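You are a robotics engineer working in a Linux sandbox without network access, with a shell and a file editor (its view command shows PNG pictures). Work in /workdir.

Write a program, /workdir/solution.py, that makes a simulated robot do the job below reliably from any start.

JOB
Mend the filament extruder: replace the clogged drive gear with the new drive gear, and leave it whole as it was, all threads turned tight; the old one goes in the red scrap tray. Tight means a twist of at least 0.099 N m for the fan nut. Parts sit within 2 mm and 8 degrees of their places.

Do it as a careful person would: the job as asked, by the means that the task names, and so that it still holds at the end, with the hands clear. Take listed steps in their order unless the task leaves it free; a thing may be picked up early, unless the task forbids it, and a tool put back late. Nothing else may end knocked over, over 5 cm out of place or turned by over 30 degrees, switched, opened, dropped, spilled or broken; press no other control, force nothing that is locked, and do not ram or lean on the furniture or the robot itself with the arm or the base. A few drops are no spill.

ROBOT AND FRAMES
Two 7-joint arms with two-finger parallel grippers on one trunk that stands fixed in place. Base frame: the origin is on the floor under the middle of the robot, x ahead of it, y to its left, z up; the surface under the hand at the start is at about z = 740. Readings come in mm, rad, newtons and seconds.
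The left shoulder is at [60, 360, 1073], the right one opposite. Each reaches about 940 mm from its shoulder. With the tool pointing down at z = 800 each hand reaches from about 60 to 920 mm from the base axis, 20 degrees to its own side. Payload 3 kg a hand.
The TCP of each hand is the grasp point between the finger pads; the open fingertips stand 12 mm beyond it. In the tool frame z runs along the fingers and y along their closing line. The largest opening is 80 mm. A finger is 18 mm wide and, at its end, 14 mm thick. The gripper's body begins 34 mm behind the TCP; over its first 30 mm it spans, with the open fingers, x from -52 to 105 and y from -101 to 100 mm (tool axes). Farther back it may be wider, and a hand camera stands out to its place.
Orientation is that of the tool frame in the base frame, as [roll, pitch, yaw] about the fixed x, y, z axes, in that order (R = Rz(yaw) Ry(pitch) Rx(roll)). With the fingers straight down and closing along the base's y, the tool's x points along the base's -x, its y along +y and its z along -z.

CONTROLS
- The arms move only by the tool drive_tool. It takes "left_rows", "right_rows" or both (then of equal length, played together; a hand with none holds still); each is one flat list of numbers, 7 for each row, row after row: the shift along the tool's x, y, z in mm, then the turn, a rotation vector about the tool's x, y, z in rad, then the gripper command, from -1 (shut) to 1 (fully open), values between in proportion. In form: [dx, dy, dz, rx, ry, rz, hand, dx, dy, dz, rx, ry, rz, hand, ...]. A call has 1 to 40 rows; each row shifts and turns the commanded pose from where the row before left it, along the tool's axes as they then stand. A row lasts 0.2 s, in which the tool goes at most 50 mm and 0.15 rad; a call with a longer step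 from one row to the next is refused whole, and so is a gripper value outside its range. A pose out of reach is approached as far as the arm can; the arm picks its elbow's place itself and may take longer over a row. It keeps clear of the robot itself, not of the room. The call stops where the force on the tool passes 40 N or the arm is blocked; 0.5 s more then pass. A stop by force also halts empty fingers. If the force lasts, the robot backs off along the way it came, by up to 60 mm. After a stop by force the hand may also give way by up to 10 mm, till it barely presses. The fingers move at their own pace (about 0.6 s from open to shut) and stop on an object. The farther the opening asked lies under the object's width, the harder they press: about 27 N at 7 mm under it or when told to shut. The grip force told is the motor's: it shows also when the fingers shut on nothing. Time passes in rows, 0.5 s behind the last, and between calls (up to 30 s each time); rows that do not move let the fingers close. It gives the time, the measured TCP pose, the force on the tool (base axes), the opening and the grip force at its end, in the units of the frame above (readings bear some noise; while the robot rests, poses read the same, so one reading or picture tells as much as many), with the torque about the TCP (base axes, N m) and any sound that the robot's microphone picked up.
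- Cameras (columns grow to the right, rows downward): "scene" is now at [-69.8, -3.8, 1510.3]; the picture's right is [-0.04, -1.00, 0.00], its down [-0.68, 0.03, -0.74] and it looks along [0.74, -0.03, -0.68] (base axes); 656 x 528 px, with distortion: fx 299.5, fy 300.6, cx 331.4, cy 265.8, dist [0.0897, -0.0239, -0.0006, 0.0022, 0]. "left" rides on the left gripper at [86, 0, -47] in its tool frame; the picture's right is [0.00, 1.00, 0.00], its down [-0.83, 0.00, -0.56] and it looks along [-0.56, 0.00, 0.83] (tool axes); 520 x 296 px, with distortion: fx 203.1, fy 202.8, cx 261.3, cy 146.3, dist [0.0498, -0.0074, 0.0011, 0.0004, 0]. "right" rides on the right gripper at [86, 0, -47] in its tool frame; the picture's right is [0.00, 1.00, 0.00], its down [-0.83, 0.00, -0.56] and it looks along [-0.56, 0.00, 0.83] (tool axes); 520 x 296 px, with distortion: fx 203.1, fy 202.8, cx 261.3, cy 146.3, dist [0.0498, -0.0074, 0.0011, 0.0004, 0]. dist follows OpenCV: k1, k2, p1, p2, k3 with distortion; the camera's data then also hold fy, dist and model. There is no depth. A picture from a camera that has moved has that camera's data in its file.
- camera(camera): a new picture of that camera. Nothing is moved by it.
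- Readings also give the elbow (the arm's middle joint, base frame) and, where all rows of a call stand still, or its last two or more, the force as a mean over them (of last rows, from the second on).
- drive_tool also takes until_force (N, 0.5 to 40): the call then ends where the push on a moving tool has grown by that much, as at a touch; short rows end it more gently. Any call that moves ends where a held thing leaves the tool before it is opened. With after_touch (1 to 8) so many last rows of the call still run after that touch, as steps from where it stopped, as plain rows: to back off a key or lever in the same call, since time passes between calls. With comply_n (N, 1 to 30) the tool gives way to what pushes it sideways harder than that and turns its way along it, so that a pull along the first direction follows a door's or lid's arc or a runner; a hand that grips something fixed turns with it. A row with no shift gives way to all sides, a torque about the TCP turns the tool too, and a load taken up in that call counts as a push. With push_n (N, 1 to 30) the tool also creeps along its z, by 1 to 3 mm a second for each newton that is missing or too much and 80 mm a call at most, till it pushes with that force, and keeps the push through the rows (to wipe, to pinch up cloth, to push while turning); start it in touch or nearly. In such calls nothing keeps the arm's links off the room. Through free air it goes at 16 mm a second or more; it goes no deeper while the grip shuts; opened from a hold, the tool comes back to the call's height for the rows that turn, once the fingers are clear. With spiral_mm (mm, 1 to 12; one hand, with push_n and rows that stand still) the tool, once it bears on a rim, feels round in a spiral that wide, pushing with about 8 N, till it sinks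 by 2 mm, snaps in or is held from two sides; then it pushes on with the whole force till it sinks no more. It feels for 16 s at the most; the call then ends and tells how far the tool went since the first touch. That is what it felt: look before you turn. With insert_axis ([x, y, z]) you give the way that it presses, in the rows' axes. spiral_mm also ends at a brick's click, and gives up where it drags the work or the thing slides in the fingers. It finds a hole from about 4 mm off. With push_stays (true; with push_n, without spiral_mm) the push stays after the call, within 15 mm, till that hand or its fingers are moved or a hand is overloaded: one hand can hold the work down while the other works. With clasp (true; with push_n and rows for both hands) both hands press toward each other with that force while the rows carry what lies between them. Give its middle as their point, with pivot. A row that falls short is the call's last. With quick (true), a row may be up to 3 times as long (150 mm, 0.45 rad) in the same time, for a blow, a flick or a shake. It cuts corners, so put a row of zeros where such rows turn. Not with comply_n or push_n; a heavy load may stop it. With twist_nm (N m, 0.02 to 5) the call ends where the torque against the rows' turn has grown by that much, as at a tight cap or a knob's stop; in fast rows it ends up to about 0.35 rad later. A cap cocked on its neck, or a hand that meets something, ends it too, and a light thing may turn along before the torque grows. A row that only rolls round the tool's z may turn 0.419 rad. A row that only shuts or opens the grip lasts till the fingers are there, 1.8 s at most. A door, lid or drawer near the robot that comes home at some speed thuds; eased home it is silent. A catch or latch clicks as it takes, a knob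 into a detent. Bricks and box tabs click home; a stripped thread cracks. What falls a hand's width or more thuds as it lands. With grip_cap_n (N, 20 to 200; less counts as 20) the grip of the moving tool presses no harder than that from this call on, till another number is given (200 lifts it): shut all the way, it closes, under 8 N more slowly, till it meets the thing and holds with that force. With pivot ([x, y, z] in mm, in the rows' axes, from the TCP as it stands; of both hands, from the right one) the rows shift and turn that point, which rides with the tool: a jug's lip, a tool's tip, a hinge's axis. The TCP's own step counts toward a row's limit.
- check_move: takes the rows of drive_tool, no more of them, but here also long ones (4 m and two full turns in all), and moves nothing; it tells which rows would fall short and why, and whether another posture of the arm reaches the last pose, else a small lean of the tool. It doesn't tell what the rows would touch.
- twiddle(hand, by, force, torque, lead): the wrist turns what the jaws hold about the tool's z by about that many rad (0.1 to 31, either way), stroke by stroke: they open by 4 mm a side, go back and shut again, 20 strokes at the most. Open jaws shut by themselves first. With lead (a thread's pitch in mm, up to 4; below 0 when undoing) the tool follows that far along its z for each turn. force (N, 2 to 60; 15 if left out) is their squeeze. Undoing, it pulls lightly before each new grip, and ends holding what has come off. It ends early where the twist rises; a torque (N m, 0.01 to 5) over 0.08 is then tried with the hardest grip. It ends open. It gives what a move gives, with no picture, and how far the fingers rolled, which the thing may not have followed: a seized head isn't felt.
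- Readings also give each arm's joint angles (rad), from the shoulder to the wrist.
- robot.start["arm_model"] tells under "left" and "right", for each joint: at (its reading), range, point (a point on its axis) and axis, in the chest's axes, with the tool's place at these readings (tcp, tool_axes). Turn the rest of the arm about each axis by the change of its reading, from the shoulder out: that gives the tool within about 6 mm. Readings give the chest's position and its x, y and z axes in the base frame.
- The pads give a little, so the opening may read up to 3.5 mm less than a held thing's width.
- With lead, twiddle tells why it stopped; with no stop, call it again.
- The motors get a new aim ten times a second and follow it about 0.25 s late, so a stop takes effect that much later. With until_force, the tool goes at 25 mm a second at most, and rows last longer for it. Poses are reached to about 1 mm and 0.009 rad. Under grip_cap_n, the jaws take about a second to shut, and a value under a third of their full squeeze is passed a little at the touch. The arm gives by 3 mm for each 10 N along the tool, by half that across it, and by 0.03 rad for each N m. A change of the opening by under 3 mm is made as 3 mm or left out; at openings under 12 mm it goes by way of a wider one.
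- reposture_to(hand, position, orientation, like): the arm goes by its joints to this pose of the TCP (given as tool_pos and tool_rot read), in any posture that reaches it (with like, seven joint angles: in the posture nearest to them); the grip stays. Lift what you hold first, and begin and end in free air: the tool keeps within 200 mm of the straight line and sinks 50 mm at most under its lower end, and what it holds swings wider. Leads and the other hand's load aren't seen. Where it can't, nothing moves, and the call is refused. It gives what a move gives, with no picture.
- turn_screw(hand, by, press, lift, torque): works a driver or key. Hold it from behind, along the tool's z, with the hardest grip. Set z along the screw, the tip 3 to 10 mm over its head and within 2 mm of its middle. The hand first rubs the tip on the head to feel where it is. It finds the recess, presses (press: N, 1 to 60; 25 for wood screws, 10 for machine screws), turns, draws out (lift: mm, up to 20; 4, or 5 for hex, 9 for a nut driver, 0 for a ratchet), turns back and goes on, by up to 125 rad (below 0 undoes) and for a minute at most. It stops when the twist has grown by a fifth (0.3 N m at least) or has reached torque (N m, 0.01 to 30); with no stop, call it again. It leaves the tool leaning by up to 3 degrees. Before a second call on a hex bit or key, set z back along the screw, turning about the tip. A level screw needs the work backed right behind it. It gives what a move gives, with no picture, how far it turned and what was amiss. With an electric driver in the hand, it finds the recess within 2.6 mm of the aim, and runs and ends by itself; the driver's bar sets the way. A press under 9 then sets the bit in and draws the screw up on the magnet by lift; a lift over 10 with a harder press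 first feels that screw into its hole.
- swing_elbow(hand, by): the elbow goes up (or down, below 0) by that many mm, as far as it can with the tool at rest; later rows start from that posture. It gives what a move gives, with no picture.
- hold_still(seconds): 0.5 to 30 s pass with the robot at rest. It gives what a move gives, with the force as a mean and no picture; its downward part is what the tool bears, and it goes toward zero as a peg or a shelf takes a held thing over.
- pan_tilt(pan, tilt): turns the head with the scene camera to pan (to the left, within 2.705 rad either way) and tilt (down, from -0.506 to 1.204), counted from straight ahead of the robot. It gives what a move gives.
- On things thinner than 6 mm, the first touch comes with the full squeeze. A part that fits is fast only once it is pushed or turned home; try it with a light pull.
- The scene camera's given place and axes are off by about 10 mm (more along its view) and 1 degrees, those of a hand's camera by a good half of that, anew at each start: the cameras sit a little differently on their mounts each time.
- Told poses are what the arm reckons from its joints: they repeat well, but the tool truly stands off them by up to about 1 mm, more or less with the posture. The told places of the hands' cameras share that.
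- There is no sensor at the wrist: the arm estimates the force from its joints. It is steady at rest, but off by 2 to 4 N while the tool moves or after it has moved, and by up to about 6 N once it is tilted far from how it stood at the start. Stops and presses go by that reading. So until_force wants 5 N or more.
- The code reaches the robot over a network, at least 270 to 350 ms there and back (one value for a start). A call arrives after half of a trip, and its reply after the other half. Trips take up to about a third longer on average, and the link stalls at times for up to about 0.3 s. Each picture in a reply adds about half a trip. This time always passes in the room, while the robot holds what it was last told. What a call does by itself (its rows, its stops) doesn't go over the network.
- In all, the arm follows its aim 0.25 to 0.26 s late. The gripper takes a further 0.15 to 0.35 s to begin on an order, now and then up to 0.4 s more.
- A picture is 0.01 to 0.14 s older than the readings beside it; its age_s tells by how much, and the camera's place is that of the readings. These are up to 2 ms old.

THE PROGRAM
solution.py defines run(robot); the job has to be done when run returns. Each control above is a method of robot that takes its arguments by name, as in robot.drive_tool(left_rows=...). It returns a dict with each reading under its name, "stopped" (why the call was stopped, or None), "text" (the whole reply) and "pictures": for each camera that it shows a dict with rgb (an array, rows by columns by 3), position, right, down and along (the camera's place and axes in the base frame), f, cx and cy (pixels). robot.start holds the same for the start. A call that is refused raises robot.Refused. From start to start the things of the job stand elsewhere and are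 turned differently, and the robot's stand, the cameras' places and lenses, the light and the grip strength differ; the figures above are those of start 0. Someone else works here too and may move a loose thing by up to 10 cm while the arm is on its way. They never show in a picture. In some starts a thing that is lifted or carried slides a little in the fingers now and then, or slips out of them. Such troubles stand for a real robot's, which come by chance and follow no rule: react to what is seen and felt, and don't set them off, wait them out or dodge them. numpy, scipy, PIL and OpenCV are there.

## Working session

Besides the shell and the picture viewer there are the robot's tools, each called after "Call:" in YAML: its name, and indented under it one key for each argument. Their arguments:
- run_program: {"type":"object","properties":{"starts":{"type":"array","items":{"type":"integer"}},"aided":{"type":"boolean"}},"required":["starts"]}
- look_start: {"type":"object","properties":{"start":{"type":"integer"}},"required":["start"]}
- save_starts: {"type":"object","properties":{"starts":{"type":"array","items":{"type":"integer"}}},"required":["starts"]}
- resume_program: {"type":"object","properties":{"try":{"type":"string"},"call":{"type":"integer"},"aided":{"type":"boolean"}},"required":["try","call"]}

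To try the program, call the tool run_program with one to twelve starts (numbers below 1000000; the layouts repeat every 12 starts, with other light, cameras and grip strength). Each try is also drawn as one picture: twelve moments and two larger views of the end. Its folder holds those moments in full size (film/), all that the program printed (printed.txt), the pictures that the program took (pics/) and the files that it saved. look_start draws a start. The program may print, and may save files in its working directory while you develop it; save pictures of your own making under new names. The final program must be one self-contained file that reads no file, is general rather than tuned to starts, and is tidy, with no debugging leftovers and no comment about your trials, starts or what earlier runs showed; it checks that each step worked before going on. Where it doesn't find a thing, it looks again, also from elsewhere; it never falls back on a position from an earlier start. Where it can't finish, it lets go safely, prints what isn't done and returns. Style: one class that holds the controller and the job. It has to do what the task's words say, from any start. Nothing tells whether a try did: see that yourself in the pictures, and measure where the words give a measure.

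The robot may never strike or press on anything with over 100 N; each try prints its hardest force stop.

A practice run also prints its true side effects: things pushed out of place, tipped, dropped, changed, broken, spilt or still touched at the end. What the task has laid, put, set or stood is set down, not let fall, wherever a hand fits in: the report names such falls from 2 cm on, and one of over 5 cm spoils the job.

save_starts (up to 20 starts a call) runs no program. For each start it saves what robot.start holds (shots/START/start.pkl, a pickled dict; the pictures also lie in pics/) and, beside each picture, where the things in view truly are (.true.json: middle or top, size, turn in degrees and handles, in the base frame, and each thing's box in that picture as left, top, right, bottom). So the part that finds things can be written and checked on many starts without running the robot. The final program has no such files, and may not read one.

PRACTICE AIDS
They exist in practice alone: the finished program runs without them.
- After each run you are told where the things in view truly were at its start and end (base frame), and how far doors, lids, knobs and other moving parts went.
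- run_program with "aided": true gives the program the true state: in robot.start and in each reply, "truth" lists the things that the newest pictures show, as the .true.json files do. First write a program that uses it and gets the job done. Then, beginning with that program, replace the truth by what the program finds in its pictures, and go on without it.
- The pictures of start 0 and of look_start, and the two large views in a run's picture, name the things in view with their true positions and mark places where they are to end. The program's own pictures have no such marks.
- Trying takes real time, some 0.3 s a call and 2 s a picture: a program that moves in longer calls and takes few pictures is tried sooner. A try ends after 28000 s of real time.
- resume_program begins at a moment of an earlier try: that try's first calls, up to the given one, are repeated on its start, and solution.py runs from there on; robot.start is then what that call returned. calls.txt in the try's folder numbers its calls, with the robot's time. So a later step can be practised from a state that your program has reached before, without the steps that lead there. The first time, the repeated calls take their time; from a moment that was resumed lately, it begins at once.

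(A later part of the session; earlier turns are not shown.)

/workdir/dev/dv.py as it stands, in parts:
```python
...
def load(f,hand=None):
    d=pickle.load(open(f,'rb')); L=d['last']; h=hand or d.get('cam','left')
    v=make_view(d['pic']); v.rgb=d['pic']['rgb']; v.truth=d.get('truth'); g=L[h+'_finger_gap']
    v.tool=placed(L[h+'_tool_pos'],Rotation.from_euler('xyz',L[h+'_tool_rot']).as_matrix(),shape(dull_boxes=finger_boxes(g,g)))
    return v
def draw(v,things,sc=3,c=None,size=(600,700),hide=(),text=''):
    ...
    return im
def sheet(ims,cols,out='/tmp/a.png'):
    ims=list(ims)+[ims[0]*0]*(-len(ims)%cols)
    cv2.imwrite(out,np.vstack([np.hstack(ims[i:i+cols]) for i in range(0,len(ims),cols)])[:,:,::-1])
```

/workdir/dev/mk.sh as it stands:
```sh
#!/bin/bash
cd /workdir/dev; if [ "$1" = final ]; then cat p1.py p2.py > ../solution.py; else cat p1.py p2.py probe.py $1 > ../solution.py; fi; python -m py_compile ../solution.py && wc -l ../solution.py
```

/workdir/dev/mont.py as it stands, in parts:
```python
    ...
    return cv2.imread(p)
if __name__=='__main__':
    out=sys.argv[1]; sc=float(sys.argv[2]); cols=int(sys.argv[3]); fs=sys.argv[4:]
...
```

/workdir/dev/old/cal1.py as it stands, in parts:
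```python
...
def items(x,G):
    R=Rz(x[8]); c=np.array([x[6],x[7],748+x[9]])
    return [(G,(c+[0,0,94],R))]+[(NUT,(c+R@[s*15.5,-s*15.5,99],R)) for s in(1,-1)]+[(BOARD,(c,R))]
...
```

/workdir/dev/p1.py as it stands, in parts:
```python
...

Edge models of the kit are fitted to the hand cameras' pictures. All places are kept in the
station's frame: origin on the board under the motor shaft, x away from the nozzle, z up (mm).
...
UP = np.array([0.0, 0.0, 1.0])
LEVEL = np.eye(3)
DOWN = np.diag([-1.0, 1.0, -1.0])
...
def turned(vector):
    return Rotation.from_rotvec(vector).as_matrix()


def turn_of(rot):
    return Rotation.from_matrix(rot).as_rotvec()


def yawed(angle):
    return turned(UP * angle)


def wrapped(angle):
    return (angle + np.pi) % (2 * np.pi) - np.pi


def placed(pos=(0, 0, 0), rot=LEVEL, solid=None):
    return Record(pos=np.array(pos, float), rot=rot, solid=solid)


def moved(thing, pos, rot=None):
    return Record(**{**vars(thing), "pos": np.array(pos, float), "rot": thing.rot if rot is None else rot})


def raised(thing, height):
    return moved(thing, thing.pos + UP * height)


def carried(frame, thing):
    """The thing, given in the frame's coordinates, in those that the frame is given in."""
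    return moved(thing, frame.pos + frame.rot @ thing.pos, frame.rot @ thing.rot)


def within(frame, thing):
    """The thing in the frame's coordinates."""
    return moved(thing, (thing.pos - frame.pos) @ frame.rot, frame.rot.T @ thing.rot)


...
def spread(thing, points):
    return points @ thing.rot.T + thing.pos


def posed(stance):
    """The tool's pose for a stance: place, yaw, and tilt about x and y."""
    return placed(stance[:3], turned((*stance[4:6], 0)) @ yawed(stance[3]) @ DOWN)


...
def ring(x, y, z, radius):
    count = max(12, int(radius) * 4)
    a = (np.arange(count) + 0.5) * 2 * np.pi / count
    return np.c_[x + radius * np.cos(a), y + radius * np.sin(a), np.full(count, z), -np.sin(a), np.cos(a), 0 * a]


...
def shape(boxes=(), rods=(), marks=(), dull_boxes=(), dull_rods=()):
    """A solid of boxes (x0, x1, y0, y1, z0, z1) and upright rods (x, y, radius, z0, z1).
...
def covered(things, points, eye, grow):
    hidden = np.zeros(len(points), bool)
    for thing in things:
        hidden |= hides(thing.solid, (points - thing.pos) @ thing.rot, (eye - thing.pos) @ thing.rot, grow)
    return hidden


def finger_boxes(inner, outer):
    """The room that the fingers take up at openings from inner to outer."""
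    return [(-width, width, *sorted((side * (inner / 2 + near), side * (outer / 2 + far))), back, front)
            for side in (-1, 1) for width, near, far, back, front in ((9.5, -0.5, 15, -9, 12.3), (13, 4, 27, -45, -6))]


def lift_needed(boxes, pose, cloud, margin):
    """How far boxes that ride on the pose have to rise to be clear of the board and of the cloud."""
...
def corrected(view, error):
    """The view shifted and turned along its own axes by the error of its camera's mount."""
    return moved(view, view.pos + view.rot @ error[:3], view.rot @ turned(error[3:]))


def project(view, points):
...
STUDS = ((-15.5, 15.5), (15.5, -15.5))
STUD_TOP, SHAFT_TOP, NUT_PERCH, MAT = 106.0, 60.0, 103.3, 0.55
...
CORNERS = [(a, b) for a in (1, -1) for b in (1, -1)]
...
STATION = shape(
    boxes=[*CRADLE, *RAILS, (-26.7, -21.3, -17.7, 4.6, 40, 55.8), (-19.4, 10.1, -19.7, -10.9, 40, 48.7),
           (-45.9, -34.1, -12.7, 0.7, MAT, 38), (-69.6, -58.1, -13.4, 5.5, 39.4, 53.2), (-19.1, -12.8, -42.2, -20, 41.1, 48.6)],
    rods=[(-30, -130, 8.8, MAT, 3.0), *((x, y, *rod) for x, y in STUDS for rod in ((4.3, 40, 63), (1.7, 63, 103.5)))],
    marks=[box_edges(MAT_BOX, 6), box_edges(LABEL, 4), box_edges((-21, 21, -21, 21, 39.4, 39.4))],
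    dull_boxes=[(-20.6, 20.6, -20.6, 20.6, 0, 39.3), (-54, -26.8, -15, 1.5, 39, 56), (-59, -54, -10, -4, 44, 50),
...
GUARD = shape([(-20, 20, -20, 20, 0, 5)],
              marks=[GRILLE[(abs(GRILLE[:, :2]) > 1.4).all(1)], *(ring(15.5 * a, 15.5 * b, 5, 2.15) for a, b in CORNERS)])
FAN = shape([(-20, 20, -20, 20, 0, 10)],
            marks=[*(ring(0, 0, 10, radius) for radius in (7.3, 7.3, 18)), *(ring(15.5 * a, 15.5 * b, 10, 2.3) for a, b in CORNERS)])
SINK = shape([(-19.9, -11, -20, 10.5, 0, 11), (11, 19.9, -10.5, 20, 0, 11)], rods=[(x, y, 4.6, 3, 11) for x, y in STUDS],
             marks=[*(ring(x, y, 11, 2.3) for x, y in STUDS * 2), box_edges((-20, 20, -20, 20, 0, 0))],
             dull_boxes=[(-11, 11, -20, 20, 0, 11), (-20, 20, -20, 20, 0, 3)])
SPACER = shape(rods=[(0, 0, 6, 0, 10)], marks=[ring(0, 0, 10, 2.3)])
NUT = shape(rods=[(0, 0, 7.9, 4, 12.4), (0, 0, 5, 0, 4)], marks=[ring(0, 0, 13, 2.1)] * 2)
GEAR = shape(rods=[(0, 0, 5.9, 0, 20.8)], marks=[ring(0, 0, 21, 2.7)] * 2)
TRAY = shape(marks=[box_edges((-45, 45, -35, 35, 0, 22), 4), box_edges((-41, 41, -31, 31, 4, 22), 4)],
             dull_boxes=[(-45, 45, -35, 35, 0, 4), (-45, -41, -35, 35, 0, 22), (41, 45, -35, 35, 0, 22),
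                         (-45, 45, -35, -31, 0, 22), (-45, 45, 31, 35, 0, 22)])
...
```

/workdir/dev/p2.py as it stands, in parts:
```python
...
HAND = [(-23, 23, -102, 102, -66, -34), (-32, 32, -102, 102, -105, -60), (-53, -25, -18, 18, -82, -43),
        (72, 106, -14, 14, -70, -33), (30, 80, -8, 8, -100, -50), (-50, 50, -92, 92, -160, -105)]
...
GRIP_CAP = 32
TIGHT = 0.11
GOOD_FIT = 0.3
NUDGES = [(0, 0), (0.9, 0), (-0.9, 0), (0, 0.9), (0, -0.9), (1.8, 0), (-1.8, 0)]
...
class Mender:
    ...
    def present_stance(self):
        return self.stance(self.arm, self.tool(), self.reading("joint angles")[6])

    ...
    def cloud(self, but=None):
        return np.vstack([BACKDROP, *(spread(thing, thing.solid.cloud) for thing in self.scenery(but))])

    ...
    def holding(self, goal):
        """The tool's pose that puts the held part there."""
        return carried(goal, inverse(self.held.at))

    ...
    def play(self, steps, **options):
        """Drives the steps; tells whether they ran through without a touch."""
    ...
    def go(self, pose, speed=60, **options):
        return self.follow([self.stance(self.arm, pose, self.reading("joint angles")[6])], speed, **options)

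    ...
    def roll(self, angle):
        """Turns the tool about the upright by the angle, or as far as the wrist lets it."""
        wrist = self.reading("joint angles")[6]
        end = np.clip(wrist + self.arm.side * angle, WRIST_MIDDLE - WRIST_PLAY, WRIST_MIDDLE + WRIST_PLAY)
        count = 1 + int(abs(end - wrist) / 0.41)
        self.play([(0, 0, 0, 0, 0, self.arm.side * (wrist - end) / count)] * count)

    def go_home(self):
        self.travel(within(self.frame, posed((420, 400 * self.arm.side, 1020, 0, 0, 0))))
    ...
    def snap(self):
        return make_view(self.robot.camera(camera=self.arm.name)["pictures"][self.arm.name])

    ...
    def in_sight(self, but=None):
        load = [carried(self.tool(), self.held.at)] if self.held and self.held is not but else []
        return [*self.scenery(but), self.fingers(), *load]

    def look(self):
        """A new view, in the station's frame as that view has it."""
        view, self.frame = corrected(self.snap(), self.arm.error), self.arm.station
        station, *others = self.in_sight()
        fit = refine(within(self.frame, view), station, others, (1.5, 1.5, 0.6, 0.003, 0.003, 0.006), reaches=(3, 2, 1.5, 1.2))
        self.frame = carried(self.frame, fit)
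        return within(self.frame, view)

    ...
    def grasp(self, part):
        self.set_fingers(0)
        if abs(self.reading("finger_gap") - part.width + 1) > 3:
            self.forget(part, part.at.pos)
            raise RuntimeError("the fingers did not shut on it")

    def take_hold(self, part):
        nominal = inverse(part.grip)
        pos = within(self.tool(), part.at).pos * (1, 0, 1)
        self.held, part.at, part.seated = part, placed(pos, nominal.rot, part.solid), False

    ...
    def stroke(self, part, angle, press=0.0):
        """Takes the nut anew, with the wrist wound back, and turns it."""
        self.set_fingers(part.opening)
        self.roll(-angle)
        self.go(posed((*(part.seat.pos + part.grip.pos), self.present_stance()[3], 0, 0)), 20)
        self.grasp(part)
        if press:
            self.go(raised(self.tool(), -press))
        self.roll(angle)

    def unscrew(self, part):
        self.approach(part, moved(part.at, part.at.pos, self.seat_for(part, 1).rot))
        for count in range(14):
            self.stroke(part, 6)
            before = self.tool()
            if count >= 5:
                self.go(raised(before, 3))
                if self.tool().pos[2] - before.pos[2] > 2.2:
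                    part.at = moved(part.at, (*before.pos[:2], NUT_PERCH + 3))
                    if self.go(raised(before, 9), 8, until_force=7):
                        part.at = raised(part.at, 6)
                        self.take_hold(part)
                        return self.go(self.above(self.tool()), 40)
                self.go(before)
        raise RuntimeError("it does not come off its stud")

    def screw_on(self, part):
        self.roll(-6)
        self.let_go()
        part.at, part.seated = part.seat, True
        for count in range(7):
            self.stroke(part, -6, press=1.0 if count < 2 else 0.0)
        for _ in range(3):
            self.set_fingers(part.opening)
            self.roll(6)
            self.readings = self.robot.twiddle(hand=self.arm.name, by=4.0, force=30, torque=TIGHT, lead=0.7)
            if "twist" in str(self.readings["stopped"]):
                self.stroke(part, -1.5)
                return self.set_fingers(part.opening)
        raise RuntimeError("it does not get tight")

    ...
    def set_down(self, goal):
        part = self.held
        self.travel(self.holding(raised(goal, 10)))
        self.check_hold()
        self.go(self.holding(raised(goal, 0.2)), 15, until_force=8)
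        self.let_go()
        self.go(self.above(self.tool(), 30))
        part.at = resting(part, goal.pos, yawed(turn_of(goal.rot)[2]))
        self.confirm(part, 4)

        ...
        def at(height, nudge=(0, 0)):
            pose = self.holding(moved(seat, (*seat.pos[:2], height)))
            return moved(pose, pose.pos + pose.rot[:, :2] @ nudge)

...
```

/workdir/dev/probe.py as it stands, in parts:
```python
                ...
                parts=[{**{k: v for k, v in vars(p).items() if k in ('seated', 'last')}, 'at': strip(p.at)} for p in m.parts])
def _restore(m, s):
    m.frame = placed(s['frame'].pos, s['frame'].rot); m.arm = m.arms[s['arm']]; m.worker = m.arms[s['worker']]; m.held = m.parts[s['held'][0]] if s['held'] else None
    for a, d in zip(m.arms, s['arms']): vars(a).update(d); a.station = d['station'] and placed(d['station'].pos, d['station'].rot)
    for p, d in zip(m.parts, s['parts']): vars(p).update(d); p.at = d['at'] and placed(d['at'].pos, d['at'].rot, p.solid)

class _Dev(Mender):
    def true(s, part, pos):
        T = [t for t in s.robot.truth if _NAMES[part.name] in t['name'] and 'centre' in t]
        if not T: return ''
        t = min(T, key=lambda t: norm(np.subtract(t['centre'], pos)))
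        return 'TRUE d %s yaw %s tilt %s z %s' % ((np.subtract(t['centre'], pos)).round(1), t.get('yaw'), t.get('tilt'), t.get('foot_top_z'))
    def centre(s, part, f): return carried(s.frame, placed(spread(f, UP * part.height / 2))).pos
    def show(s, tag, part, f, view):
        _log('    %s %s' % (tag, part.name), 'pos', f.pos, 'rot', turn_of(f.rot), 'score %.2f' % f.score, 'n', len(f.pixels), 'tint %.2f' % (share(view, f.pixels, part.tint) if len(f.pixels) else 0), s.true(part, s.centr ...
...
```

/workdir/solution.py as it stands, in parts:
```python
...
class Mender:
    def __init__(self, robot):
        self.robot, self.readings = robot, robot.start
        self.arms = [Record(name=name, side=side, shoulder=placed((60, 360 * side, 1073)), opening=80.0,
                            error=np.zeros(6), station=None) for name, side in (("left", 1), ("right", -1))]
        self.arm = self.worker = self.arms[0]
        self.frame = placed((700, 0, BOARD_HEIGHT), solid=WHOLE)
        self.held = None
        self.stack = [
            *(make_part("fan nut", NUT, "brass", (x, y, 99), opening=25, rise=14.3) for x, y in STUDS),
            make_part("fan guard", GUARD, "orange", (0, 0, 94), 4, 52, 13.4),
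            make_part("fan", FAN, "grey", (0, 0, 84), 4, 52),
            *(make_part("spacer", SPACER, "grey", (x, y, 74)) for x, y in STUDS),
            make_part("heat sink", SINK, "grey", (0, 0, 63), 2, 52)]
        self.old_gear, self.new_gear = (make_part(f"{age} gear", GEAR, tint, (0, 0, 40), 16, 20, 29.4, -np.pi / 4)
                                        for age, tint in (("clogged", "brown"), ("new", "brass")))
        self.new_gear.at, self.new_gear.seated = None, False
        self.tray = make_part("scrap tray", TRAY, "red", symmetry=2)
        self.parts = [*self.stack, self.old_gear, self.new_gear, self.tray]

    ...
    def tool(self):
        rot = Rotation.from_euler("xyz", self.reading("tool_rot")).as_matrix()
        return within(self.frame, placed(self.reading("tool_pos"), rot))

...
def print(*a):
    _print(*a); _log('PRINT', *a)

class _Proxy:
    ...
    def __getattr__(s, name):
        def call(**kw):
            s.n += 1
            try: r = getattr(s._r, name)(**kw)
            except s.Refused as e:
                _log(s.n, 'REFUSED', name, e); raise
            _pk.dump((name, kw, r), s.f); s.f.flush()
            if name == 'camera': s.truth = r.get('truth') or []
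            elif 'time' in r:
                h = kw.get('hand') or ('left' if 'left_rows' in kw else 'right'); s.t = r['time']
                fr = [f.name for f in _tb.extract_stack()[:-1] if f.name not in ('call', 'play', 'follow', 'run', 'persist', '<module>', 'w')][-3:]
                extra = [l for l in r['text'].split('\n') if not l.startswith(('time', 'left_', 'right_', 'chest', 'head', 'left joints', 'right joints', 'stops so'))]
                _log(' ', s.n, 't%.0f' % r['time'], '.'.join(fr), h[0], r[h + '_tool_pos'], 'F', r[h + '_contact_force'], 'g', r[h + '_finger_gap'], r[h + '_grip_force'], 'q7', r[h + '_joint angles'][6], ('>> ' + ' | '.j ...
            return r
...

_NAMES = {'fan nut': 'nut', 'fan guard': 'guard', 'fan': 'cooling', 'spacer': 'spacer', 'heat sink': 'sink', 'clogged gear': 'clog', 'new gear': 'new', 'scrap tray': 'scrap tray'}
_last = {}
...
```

```bash
cd /workdir/dev && cat > mock.py <<'EOF'
"""Kinematic stand-in for logic tests."""
import sys, os, pickle, numpy as np
sys.path.insert(0,'/workdir/dev')
from p1 import *
LAY={0:((765,130),(662,105),(809,-56,110)),1:((765,30),(735,122),(769,-177,20)),2:((715,-20),(616,-11),(706,-225,70)),3:((715,30),(664,-64),(746,-99,30)),
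4:((665,130),(566,-12),(664,-77,60)),5:((715,80),(648,-102),(785,-100,10)),6:((715,30),(620,-147),(825,21,70)),7:((715,30),(674,-184),(785,-150,80)),
8:((715,30),(659,100),(794,-92,0)),9:((715,130),(621,-3),(736,-22,90)),10:((665,30),(566,-53),(727,-100,0)),11:((715,180),(637,73),(744,-21,50))}
HANDB=[(-23,23,-102,102,-66,-36),(-32,32,-102,102,-105,-60),(-53,-25,-18,18,-82,-43),(72,106,-14,14,-70,-33),(30,80,-8,8,-100,-50),(-50,50,-92,92,-160,-105)]
CAM=placed((86,0,-47),turned(turn_of(np.array([[0,1,0],[-.828,0,-.561],[-.561,0,.828]]).T)))
class Refused(Exception): pass
def render(cam,things,C):
    u,v=np.meshgrid(np.arange(520.),np.arange(296.)); rays=np.c_[(u.ravel()-260)/203,(v.ravel()-148)/203,np.ones(u.size)]@cam.rot.T
    rz=np.minimum(rays[:,2],-1e-3); depth=(748.5-cam.pos[2])/rz; P=cam.pos+rays*depth[:,None]-C
    img=np.where(((P[:,0]>-108.4)&(P[:,0]<187.8)&(abs(P[:,1])<257.8))[:,None],[60.,115,115],[160.,158,150])
    img[(P[:,0]>-105)&(P[:,0]<-92.5)&(P[:,1]>149.6)&(P[:,1]<250.2)]=200
    view=Record(pos=cam.pos,rot=cam.rot,dist=np.zeros(5),lens=np.array([[203,0,260],[0,203,148],[0,0,1.]]),image=img.reshape(296,520,3)); idx=np.arange(u.size).reshape(296,520)
    for t in things:
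        eye=(cam.pos-t.pos)@t.rot
        for prim in [*t.solid.boxes,*t.solid.rods]:
            b=np.array(prim if len(prim)==6 else (prim[0]-prim[2],prim[0]+prim[2],prim[1]-prim[2],prim[1]+prim[2],*prim[3:]),float)
            px=project(view,spread(t,np.array([(x,y,z) for x in b[:2] for y in b[2:4] for z in b[4:]]))); lo=px.min(0).clip(0,600).astype(int); hi=(px.max(0)+2).clip(0,600).astype(int)
            I=idx[lo[1]:hi[1],lo[0]:hi[0]].ravel()
            if not len(I): continue
            r=rays[I]@t.rot; r=np.where(abs(r)<1e-9,1e-9,r); a,c=(b[0::2]-eye)/r,(b[1::2]-eye)/r; A,B=np.minimum(a,c),np.maximum(a,c)
            if len(prim)==5:
                o=eye[:2]-prim[:2]; f=(r[:,:2]**2).sum(1); h=r[:,:2]@o; d=h*h-f*(o@o-prim[2]**2); s=np.sqrt(d.clip(0)); A[:,0]=A[:,1]=(-h-s)/f; B[:,0]=B[:,1]=(s-h)/f
            e=A.max(1); ok=(e<B.min(1))&(e>0)&(e<depth[I]); col=np.array(t.colour,float)
            if t.solid is STATION and b[0]==-69.6: col=np.array([50.,70,160])
            depth[I[ok]]=e[ok]; img[I[ok]]=col*np.array([.6,.8,1])[A.argmax(1)[ok]][:,None]
    img=img.reshape(296,520,3).astype(np.float32)
    for t in things:
        for x,y,r,z in getattr(t,'discs',()):
            c=spread(t,np.array([[x,y,z+.3]]))
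            if t.rot[:,2]@(cam.pos-c[0])>0 and not covered(things,c,cam.pos,-.1)[0]:
                cv2.fillPoly(img,[np.round(project(view,spread(t,ring(x,y,z,r)[:,:3]))*16).clip(-1e5,1e5).astype(np.int32)],tuple(.3*k+(150 if t.solid is FAN else 0) for k in t.colour),8,4)
    return (cv2.GaussianBlur(img,(0,0),.6)+np.random.randn(296,520,3)*1.5).clip(0,255).astype(np.uint8)
class Mock:
    Refused=Refused
    def __init__(s,start,drops=(),seed=0):
        c,g,t=LAY[start%12]; s.C=np.array([*c,748.]); s.t=0; s.hits=0; s.drops=dict(drops); s.lifts=0; s.rng=np.random.default_rng(seed); s.fall=None
        def P(name,solid,pos,col,w,h,discs=(),rot=LEVEL):
            return Record(name=name,solid=solid,pos=s.C+pos,rot=rot,colour=col,w=w,h=h,discs=discs,thread=39. if solid is NUT else None)
        four=lambda z:[(15.5*a,15.5*b,2.2,z) for a,b in CORNERS]
        s.parts=[*(P('fan nut',NUT,(x,y,99),(190,150,40),16,13,[(0,0,2.1,13)]) for x,y in STUDS),P('fan guard',GUARD,(0,0,94),(220,120,40),40,5,four(5)+[(a*7,b*7,4,5) for a,b in CORNERS][:0]),
            P('cooling fan',FAN,(0,0,84),(45,45,45),40,10,four(10)+[(0,0,7.3,10)]),*(P('spacer',SPACER,(x,y,74),(225,222,210),12,10,[(0,0,2.3,10)]) for x,y in STUDS),
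            P('heat sink',SINK,(0,0,63),(120,120,120),40,11,[(x,y,2.3,11) for x,y in STUDS]),P('clogged',GEAR,(0,0,40),(100,55,30),12,21,[(0,0,2.7,21)]),
            P('new gear',GEAR,(g[0]-c[0],g[1]-c[1],0),(190,150,40),12,21,[(0,0,2.7,21)]),P('scrap tray',TRAY,(t[0]-c[0],t[1]-c[1],0),(170,30,35),90,22,rot=yawed(np.radians(t[2])))]
        s.station=Record(solid=STATION,pos=s.C,rot=LEVEL,colour=(190,190,185))
        s.h={n:Record(tool=placed((530,250*k,1080),DOWN),gap=80.,side=k,held=None,q7=0.2,sh=np.array([60,360*k,1073.]),err=s.rng.normal(size=6)*[3,3,8,.008,.008,.008]) for n,k in(('left',1),('right',-1))}
        s.start={**s.reply(),'pictures':{n:s.camera(n)['pictures'][n] for n in s.h}}
    def reply(s,stopped=None):
        r={'time':round(s.t,1),'stopped':stopped,'text':str(stopped or 'time')}
        for n,h in s.h.items(): r.update({n+'_tool_pos':list(map(float,h.tool.pos.round(1))),n+'_tool_rot':list(Rotation.from_matrix(h.tool.rot).as_euler('xyz')),n+'_finger_gap':h.gap,n+'_contact_force':0,n+'_grip_force':0,n+'_joint angles':[0]*6+[round(h.q7,2)]})
        return r
    def camera(s,camera):
        h=s.h[camera]; told=carried(h.tool,CAM); f=placed(h.tool.pos,h.tool.rot,shape(dull_boxes=finger_boxes(h.gap+1,h.gap-1))); f.colour=(50,50,50)
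        rgb=render(corrected(told,h.err),[s.station,*s.parts,f],s.C)
        return {'pictures':{camera:dict(rgb=rgb,position=told.pos,right=told.rot[:,0],down=told.rot[:,1],along=told.rot[:,2],f=203,fy=203,cx=260,cy=148,dist=np.zeros(5))},
                'truth':[dict(name=p.name,centre=spread(p,UP*p.h/2),tilt=round(np.degrees(np.arccos(p.rot[2,2].clip(-1,1))))) for p in s.parts]}
    def settle(s,p):
        k=np.argmax(abs(p.rot[2])); a=p.rot[:,k]*np.sign(p.rot[2,k]); mid=spread(p,UP*p.h/2)
        if p.w<20 and k!=2: a=UP-p.rot[:,2]*p.rot[2,2]; a/=norm(a)
        R=turned(np.cross(a,UP)/max(norm(np.cross(a,UP)),1e-9)*np.arccos(a[2].clip(-1,1))); p.rot=R@p.rot; p.pos=mid-p.rot[:,2]*p.h/2; o=p.pos-s.C
        if o[2]>35 and norm(o[:2])<25: return
        inside=(abs(within(s.parts[-1],p).pos[:2])<(41,31)).all(); low=spread(p,p.solid.cloud)[:,2].min(); z=752 if inside else 748 if -110<o[0]<190 and abs(o[1])<260 else 740
        if low-z>4: print('   MOCK fall',p.name,round(low-z,1))
        p.pos=p.pos+UP*(z-low)
    def drive_tool(s,left_rows=None,right_rows=None,**k):
        h=s.h['left' if left_rows else 'right']; rows=np.reshape(left_rows or right_rows,(-1,7)); s.t+=.8
        assert len(rows)<=40
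        for r in rows:
            roll=not r[:5].any(); assert norm(r[:3])<=50 and norm(r[3:6])<=(.419 if roll else .15),r
            s.t+=.2; w=(r[6]+1)*40
            if h.held and w>h.held.w: s.settle(h.held); h.held=None
            if not h.held:
                h.gap=w
                for p in s.parts[:-1]:
                    q=spread(within(h.tool,p),p.solid.cloud); m=(q.min(0)+q.max(0))/2
                    if w<p.w and abs(m[1])<5 and q[:,0].min()<7 and q[:,0].max()>-7 and q[:,2].min()<10.5 and q[:,2].max()>-8:
                        p.pos=p.pos-h.tool.rot[:,1]*m[1]*(p.pos[2]<780); h.held=p; h.rel=within(h.tool,p); h.gap=round(np.ptp(q[:,1])-.8,1); h.z0=h.tool.pos[2]; h.counted=False; break
            new=carried(h.tool,placed(r[:3],turned(r[3:6]))); p=h.held
            wr=within(new,placed(h.sh)).pos+UP*207
            if np.hypot(norm(wr[:2])-88,wr[2])>716: print('   MOCK out of reach',new.pos); continue
            if p and p.thread is not None and p.pos[2]>840 and norm(abs(p.pos-s.C)[:2]-15.5)<1.5 and p.pos[2]<852.5:
                p.thread=float(np.clip(p.thread+r[5],0,39))
                if p.thread>0: new.pos[2]=h.tool.pos[2]; p.pos[2]=851.3-4.3*p.thread/39; h.rel=within(new,p)
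            h.tool=new; yaw=np.arctan2(new.rot[1,1],new.rot[0,1])-np.pi/2; h.q7+=wrapped(h.side*(yaw-np.arctan2(*(new.pos-h.sh)[1::-1]))-h.q7)
            if not -3.65<h.q7<2.08: print('   MOCK wrist',h.q7)
            if p:
                c=carried(new,h.rel); p.pos,p.rot=c.pos,c.rot
                if not h.counted and new.pos[2]>h.z0+10:
                    h.counted=True; s.lifts+=1
                if h.counted and s.lifts in s.drops and abs(r[:2]).sum()>3:
                    xy,rv=s.drops.pop(s.lifts); p.rot=turned(rv); p.pos=s.C+(*xy,5)-p.rot[:,2]*p.h/2; s.settle(p); h.held=None; h.gap=0.; print('   MOCK drop',p.name,xy,rv); return s.reply('the held thing left the tool')
            near=np.vstack([spread(t,t.solid.cloud) for t in [s.station,*s.parts] if t is not p]); loc=(near-new.pos)@new.rot; own=np.vstack([spread(t,t.solid.cloud) for t in [s.station,*s.parts] if t is not p])
            for b in np.array(HANDB+finger_boxes(h.gap+2,h.gap),float):
                ins=((loc>b[0::2]+.6)&(loc<b[1::2]-.6)).all(1)
                low=new.pos[2]+np.minimum(b[0::2]*new.rot[2],b[1::2]*new.rot[2]).sum()
                if ins.any() or low<(747.5 if new.pos[0]-s.C[0]>-125 and abs(new.pos[1]-s.C[1])<275 else 739.5): s.hits+=1; print('   MOCK HIT',b,(near[ins][:1]-s.C),(new.pos-s.C).round(1),round(low,1))
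        return s.reply()
    def twiddle(s,hand,by,**k):
        h=s.h[hand]; s.t+=15; p=min(s.parts[:2],key=lambda p:norm(p.pos-h.tool.pos)); p.thread=min(39,p.thread+by); p.pos[2]=851.3-4.3*p.thread/39
        return s.reply('the twist at the wrist rose to the torque asked for' if p.thread==39 else None)
    def report(s):
        print('t',round(s.t),'hits',s.hits,[(p.name,(p.pos-s.C).round(1).tolist(),round(p.rot[2,2],2)) for p in s.parts[:-1]],'in tray',within(s.parts[-1],s.parts[7]).pos.round(1))
def main(start,drops=(),seed=0,src='/workdir/solution.py'):
    os.makedirs(f'/tmp/mock{start}',exist_ok=True); os.chdir(f'/tmp/mock{start}')
    G={}; exec(compile(open(src).read(),src,'exec'),G); m=Mock(start,drops,seed); G['run'](m); m.report(); return m
if __name__=='__main__': main(int(sys.argv[1]),eval(sys.argv[2]) if len(sys.argv)>2 else ())
EOF
export OMP_NUM_THREADS=1; (time timeout 500 python mock.py 7) 2>&1 | tail -30
```

```text
   MOCK HIT [ -9.5    9.5  -22.45  -7.95  -9.    12.3 ] [] [-20.1  90.   10.2] 745.9
   MOCK HIT [-9.5   9.5   7.95 22.45 -9.   12.3 ] [] [-20.1  90.   10.2] 745.9
   MOCK HIT [ -9.5    9.5  -22.45  -7.95  -9.    12.3 ] [] [-20.1  90.   10.2] 745.9
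   MOCK HIT [-9.5   9.5   7.95 22.45 -9.   12.3 ] [] [-20.1  90.   10.2] 745.9
   MOCK HIT [ -9.5   9.5 -27.5 -13.   -9.   12.3] [] [-20.1  90.   10.2] 745.9
   MOCK HIT [-9.5  9.5 13.  27.5 -9.  12.3] [] [-20.1  90.   10.2] 745.9
   MOCK HIT [ -9.5   9.5 -22.5  -8.   -9.   12.3] [] [-70.   90.   10.3] 746.0
   MOCK HIT [-9.5  9.5  8.  22.5 -9.  12.3] [] [-70.   90.   10.3] 746.0
   MOCK HIT [ -9.5   9.5 -22.5  -8.   -9.   12.3] [] [-70.   90.   10.3] 746.0
   MOCK HIT [-9.5  9.5  8.  22.5 -9.  12.3] [] [-70.   90.   10.3] 746.0
   MOCK HIT [ -9.5   9.5 -27.5 -13.   -9.   12.3] [] [-70.   90.   10.3] 746.0
   MOCK HIT [-9.5  9.5 13.  27.5 -9.  12.3] [] [-70.   90.   10.3] 746.0
fan guard: the fan guard is not where it was
fan guard: the fan guard is nowhere to be seen
fan guard: the fan guard is nowhere to be seen
fan guard: the fan guard is nowhere to be seen
fan guard: the fan guard is nowhere to be seen
fan guard: the fan guard is nowhere to be seen
fan guard: the fan guard is nowhere to be seen
fan guard: the fan guard is nowhere to be seen
Giving up: the fan guard keeps failing. Not done: take_off fan guard, take_off fan, take_off spacer, take_off spacer, take_off heat sink, scrap clogged gear, put_on new gear, put_on heat sink, put_on spacer, put_on spacer, put_on fan, put_on fan guard, put_on fan nut, put_on fan nut
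t 451 hits 12 [('fan nut', [-20.0, 90.1, 0.0], np.float64(1.0)), ('fan nut', [-69.9, 90.0, 0.0], np.float64(1.0)), ('fan guard', [0.0, 0.0, 94.0], np.float64(1.0)), ('cooling fan', [0.0, 0.0, 84.0], np.float64(1.0)), ('spacer', [-15.5, 15.5, 74.0], np.float64(1.0)), ('spacer', [15.5, -15.5, 74.0], np.float64(1.0)), ('heat sink', [0.0, 0.0, 63.0], np.float64(1.0)), ('clogged', [0.0, 0.0, 40.0], np.float64(1.0)), ('new gear', [-41.0, -214.0, 0.0], np.float64(1.0))] in tray [165.1 100.2  40. ]

real	0m18.554s
user	0m17.990s
sys	0m0.542s
```

```bash
cd /workdir/dev && python - <<'EOF'
s=open('p2.py').read()
s=s.replace('''        self.go(posed((*(part.seat.pos + part.grip.pos), self.present_stance()[3], 0, 0)), 20)
        self.grasp(part)
        if press:
            self.go(raised(self.tool(), -press))
        self.roll(angle)
''','''        self.go(posed((*(part.at.pos + part.grip.pos), self.present_stance()[3], 0, 0)), 20)
        self.grasp(part)
        if press:
            self.go(raised(self.tool(), -press))
        height = part.at.pos[2] + self.roll(angle) * PITCH / (2 * np.pi)
        part.at = moved(part.at, (*part.at.pos[:2], np.clip(height, part.seat.pos[2], NUT_PERCH)))
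''')
s=s.replace('''        self.play([(0, 0, 0, 0, 0, self.arm.side * (wrist - end) / count)] * count)
''','''        self.play([(0, 0, 0, 0, 0, self.arm.side * (wrist - end) / count)] * count)
        return self.arm.side * (end - wrist)
''')
s=s.replace('''                    part.at = moved(part.at, (*before.pos[:2], NUT_PERCH + 3))
                    if self.go(raised(before, 9), 8, until_force=7):
                        part.at = raised(part.at, 6)
                        self.take_hold(part)
''','''                    if self.go(raised(before, 9), 8, until_force=7):
                        part.at = moved(part.at, self.tool().pos + UP * (NUT_PERCH - before.pos[2]))
                        self.take_hold(part)
''')
s=s.replace('''        part.at, part.seated = part.seat, True
        for count in range(7):''','''        part.at, part.seated = moved(part.seat, (*part.seat.pos[:2], NUT_PERCH)), True
        for count in range(7):''')
s=s.replace("TIGHT = 0.11\n","TIGHT, PITCH = 0.11, 0.7\n")
s=s.replace('''        self.go(self.holding(raised(goal, 0.2)), 15, until_force=8)
''','''        pose = self.holding(raised(goal, 0.2))
        spare = -lift_needed(HAND + finger_boxes(part.width, part.opening), pose, self.cloud(), 0)
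        self.go(raised(pose, max(0, 0.3 - spare)), 15, until_force=8)
''')
s=s.replace("lead=0.7)","lead=PITCH)")
open('p2.py','w').write(s)
s=open('mock.py').read()
s=s.replace("four(5)+[(a*7,b*7,4,5) for a,b in CORNERS][:0]","four(5)+[(0,0,r,5) for r in(17.2,13.7,11.7,9.2,7.2,4.7)]")
s=s.replace("tuple(.3*k+(150 if t.solid is FAN else 0) for k in t.colour)","tuple(k if r in(13.7,9.2,4.7) else .3*k+(150 if t.solid is FAN else 0) for k in t.colour)")
open('mock.py','w').write(s)
EOF
./mk.sh; export OMP_NUM_THREADS=1; (time timeout 500 python mock.py 7) 2>&1 | tail -30 | cut -c1-600 &  timeout 500 python mock.py 6 2>&1 | tail -30 | cut -c1-600; wait
```

```text
1057 ../solution.py
fan nut: the fan nut is not where it was
fan nut: the fan nut is nowhere to be seen
fan nut: the fan nut is nowhere to be seen
fan nut: the fan nut is nowhere to be seen
fan nut: the fan nut is nowhere to be seen
fan nut: the fan nut is nowhere to be seen
fan nut: the fan nut is nowhere to be seen
fan nut: the fan nut is nowhere to be seen
Giving up: the fan nut keeps failing. Not done: take_off fan nut, take_off fan guard, take_off fan, take_off spacer, take_off spacer, take_off heat sink, scrap clogged gear, put_on new gear, put_on heat sink, put_on spacer, put_on spacer, put_on fan, put_on fan guard, put_on fan nut, put_on fan nut
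t 395 hits 0 [('fan nut', [-20.0, 90.0, 0.0], np.float64(1.0)), ('fan nut', [15.5, -15.5, 99.0], np.float64(1.0)), ('fan guard', [0.0, 0.0, 94.0], np.float64(1.0)), ('cooling fan', [0.0, 0.0, 84.0], np.float64(1.0)), ('spacer', [-15.5, 15.5, 74.0], np.float64(1.0)), ('spacer', [15.5, -15.5, 74.0], np.float64(1.0)), ('heat sink', [0.0, 0.0, 63.0], np.float64(1.0)), ('clogged', [0.0, 0.0, 40.0], np.float64(1.0)), ('new gear', [-95.0, -177.0, 0.0], np.float64(1.0))] in tray [-29.2 106.4  40. ]
   MOCK HIT [-13.  13. -67. -45. -45.  -6.] [[-16.54 -20.    94.  ]] [ 33.1 -34.9  73.6] 827.7
   MOCK HIT [ -23.   23. -102.  102.  -66.  -36.] [[ 23.35 -14.62 111.4 ]] [ 33.1 -34.9  73.6] 857.6
   MOCK HIT [ -9.5   9.5 -55.  -40.5  -9.   12.3] [[-17.33 -20.    63.  ]] [ 33.1 -34.9  73.6] 809.4
   MOCK HIT [-13.  13. -67. -45. -45.  -6.] [[-16.54 -20.    94.  ]] [ 33.1 -34.9  73.6] 827.7
   MOCK HIT [ -9.5   9.5 -55.  -40.5  -9.   12.3] [[-16.54 -20.    94.  ]] [ 33.  -34.9 100. ] 835.7
fan nut: the fan nut is nowhere to be seen
   MOCK HIT [ -9.5   9.5 -55.  -40.5  -9.   12.3] [[-16.54 -20.    94.  ]] [ 33.1 -34.9  99.9] 835.7
   MOCK HIT [ -23.   23. -102.  102.  -66.  -36.] [[ 23.35 -14.62 111.4 ]] [ 33.1 -34.9  73.6] 857.5
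   MOCK HIT [ -9.5   9.5 -55.  -40.5  -9.   12.3] [[-17.33 -20.    63.  ]] [ 33.1 -34.9  73.6] 809.3
   MOCK HIT [-13.  13. -67. -45. -45.  -6.] [[-16.54 -20.    94.  ]] [ 33.1 -34.9  73.6] 827.6
   MOCK HIT [ -23.   23. -102.  102.  -66.  -36.] [[ 23.35 -14.62 111.4 ]] [ 33.1 -34.9  73.6] 857.5
   MOCK HIT [ -9.5   9.5 -55.  -40.5  -9.   12.3] [[-17.33 -20.    63.  ]] [ 33.1 -34.9  73.6] 809.3
   MOCK HIT [-13.  13. -67. -45. -45.  -6.] [[-16.54 -20.    94.  ]] [ 33.1 -34.9  73.6] 827.6
   MOCK HIT [ -9.5   9.5 -55.  -40.5  -9.   12.3] [[-16.54 -20.    94.  ]] [ 33.1 -34.9  99.9] 835.7
fan nut: the fan nut is nowhere to be seen
   MOCK HIT [ -9.5   9.5 -55.  -40.5  -9.   12.3] [[-16.54 -20.    94.  ]] [ 33.1 -34.9 100. ] 835.7
   MOCK HIT [ -23.   23. -102.  102.  -66.  -36.] [[ 23.35 -14.62 111.4 ]] [ 33.1 -34.9  73.6] 857.6
   MOCK HIT [ -9.5   9.5 -55.  -40.5  -9.   12.3] [[-17.33 -20.    63.  ]] [ 33.1 -34.9  73.6] 809.3
   MOCK HIT [-13.  13. -67. -45. -45.  -6.] [[-16.54 -20.    94.  ]] [ 33.1 -34.9  73.6] 827.6
   MOCK HIT [ -23.   23. -102.  102.  -66.  -36.] [[ 23.35 -14.62 111.4 ]] [ 33.1 -34.9  73.6] 857.6
   MOCK HIT [ -9.5   9.5 -55.  -40.5  -9.   12.3] [[-17.33 -20.    63.  ]] [ 33.1 -34.9  73.6] 809.3
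   MOCK HIT [-13.  13. -67. -45. -45.  -6.] [[-16.54 -20.    94.  ]] [ 33.1 -34.9  73.6] 827.6
   MOCK HIT [ -9.5   9.5 -55.  -40.5  -9.   12.3] [[-16.54 -20.    94.  ]] [ 33.1 -34.9 100. ] 835.7
fan nut: the fan nut is nowhere to be seen
Giving up: the fan nut keeps failing. Not done: take_off fan nut, take_off fan guard, take_off fan, take_off spacer, take_off spacer, take_off heat sink, scrap clogged gear, put_on new gear, put_on heat sink, put_on spacer, put_on spacer, put_on fan, put_on fan guard, put_on fan nut, put_on fan nut
t 427 hits 56 [('fan nut', [-19.9, 90.0, 0.0], np.float64(1.0)), ('fan nut', [15.5, -15.5, 99.0], np.float64(1.0)), ('fan guard', [0.0, 0.0, 94.0], np.float64(1.0)), ('cooling fan', [0.0, 0.0, 84.0], np.float64(1.0)), ('spacer', [-15.5, 15.5, 74.0], np.float64(1.0)), ('spacer', [15.5, -15.5, 74.0], np.float64(1.0)), ('heat sink', [0.0, 0.0, 63.0], np.float64(1.0)), ('clogged', [0.0, 0.0, 40.0], np.float64(1.0)), ('new gear', [-41.0, -214.0, 0.0], np.float64(1.0))] in tray [165.1 100.2  40. ]

real	0m30.897s
user	0m30.056s
sys	0m0.676s
```

```bash
cd /workdir/dev && grep -n -m12 -E "SIGHT|RECOG|SLID|hold|CAL" /tmp/mock7/log.txt | cut -c1-220; grep -m12 -E "sight|recog" /tmp/mock7/log.txt | cut -c1-220; cat > ld.py <<'EOF'
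"""Offline access to a run: views with the program's state at that time."""
import sys,pickle,os; sys.path.insert(0,'/workdir/dev')
from dv import draw,sheet
G={}; exec(compile(open('/workdir/dev/p1.py').read()+open('/workdir/dev/p2.py').read(),'prog','exec'),G); globals().update({k:v for k,v in G.items() if not k.startswith('__')})
_s=open('/workdir/dev/probe.py').read(); exec(_s[_s.index('def _restore'):_s.index('class _Dev')],G)
def records(f):
    with open(f,'rb') as h:
        while True:
            try: yield pickle.load(h)
            except (EOFError,pickle.UnpicklingError): return
def moments(d,want=None):
    """yields (call number, mender restored just before that picture)"""
    S=dict(records(d+'/states.pkl')); last=None
    for n,(name,kw,r) in enumerate(records(d+'/replies.pkl')):
        if name=='start': start=r
        if name!='camera': last=r
        elif n in S and (want is None or n in want):
            m=Mender(Record(start=start,camera=lambda camera,r=r:r)); G['_restore'](m,S[n]); m.readings=last; m.truth=r.get('truth'); m.rgb=r['pictures'][m.arm.name]['rgb']
            yield n,m
def overlay(m,sc=1.5,c=None,size=(500,500),text='',plain=False):
    v=m.look() if m.arm.station else within(m.frame,corrected(m.snap(),m.arm.error)); v.rgb=m.rgb
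    return draw(v,[] if plain else m.in_sight(),sc,c,size,text=text)
if __name__=='__main__':
    d=sys.argv[1]; want=[int(x) for x in sys.argv[2].split(',')]; sc=float(sys.argv[3]) if len(sys.argv)>3 else 1.5
    if os.path.exists('/tmp/a.png'): os.remove('/tmp/a.png')
    sheet([overlay(m,sc,text=str(n),plain=len(sys.argv)>4) for n,m in moments(d,want)],max(1,min(len(want),int(3.2/sc))))
EOF
grep -B3 -m1 NOSIGHT /tmp/mock7/log.txt | cut -c1-200
```

```text
7:CAL left [ 0.04 -0.45  5.15] [ 0.62 -1.88 -0.48] [715.04  30.07 748.  ] [0.01 0.04 4.09] [0.33 0.32 0.61 0.61 0.43 0.59 0.63 0.63 0.62]
79:    hold firm fan nut d [0.04 0.03 0.02] turn [-0. -0. -0.] score 0.66 n 58 TRUE d [0.  0.  0.3] yaw None tilt 0 z None
80:    hold slid fan nut d [ 0.61  0.04 -0.3 ] turn [-0. -0. -0.] score 0.66 n 58 TRUE d [ 0.  -0.6  0. ] yaw None tilt 0 z None
89:    NOSIGHT fan nut pos [ 15.57 -15.04  99.  ] rot [-0.   -0.   -2.14] score 0.26 n 75 tint 0.25 TRUE d [ 0.  -0.5  0.4] yaw None tilt 0 z None
96:    NORECOG fan nut pos [174.37   6.35   7.85] rot [ 1.22 -1.18 -1.18] score 0.10 n 81 tint 0.00 TRUE d [-152.8  -22.    97.8] yaw None tilt 0 z None
97:    NORECOG fan nut pos [173.39   7.54   7.85] rot [ 0.58 -1.88 -1.88] score 0.10 n 86 tint 0.00 TRUE d [-154.5  -28.5   97.8] yaw None tilt 0 z None
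98:    NORECOG fan nut pos [174.24   2.92   7.85] rot [ 1.1  -1.36 -1.36] score 0.10 n 82 tint 0.00 TRUE d [-152.8  -20.1   97.8] yaw None tilt 0 z None
103:    NORECOG fan nut pos [ 163.7  -151.23    7.86] rot [ 0.32 -2.06 -2.06] score 0.09 n 87 tint 0.00 TRUE d [-146.7  129.2   97.7] yaw None tilt 0 z None
104:    NORECOG fan nut pos [ 159.27 -138.17    7.86] rot [1.56 0.22 0.22] score 0.09 n 81 tint 0.00 TRUE d [-145.8  128.    97.7] yaw None tilt 0 z None
105:    NORECOG fan nut pos [ 167.84 -137.99    7.86] rot [ 1.23 -1.18 -1.18] score 0.09 n 80 tint 0.00 TRUE d [-146.5  122.1   97.7] yaw None tilt 0 z None
114:    NORECOG fan nut pos [ 84.97 -51.3    7.85] rot [ 0.78 -1.71 -1.71] score 0.03 n 84 tint 0.00 TRUE d [-64.8  31.6  97.7] yaw None tilt 0 z None
115:    NORECOG fan nut pos [ 71.88 -52.04  12.4 ] rot [3.14 0.   0.  ] score 0.03 n 81 tint 0.00 TRUE d [-56.4  36.4  99.3] yaw None tilt 0 z None
    recog scrap tray pos [  70.09 -180.13    0.  ] rot [ 0.  -0.   1.4] score 0.56 n 206 tint 1.00 TRUE d [-0.4 -0.4  0.1] yaw None tilt 0 z None
    recog scrap tray pos [  70.1  -180.15   -0.  ] rot [ 0.  -0.   1.4] score 0.56 n 206 tint 1.00 TRUE d [-0.5 -0.4  0.1] yaw None tilt 0 z None
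    recog scrap tray pos [  70.1  -180.16   -0.  ] rot [ 0.  -0.   1.4] score 0.56 n 206 tint 1.00 TRUE d [-0.4 -0.4  0.1] yaw None tilt 0 z None
    recog new gear pos [ -40.95 -214.08   -0.  ] rot [-0. -0.  0.] score 0.70 n 79 tint 1.00 TRUE d [-0.2 -0.1  0.2] yaw None tilt 0 z None
    recog new gear pos [ -40.91 -214.11   20.79] rot [3.14 0.   0.  ] score 0.68 n 55 tint 1.00 TRUE d [-0.3 -0.1  0.2] yaw None tilt 0 z None
    recog new gear pos [ -45.69 -212.56    5.83] rot [1.35 0.97 0.97] score 0.53 n 55 tint 1.00 TRUE d [-5.4  1.7  4.7] yaw None tilt 0 z None
    sight fan nut pos [-15.42  15.5   99.  ] rot [-0.    0.   -2.13] score 0.65 n 74 tint 1.00 TRUE d [-0.   0.   0.4] yaw None tilt 0 z None
    sight fan nut pos [-19.86  89.98   0.  ] rot [-0. -0.  0.] score 0.71 n 80 tint 1.00 TRUE d [-0.   0.   0.4] yaw None tilt 0 z None
STEP take_off fan nut call 76 t 141.0 cpu 5
  77 t145 unscrew.approach.travel l [730.7, 14.6, 891.3] F 0 g 25.0 0 q7 -3.24 
    78 look [-0.17 -0.12 -0.09] [-0.01 -0.2  -0.19] score 0.61 n 1134
    NOSIGHT fan nut pos [ 15.57 -15.04  99.  ] rot [-0.   -0.   -2.14] score 0.26 n 75 tint 0.25 TRUE d [ 0.  -0.5  0.4] yaw None tilt 0 z None
```

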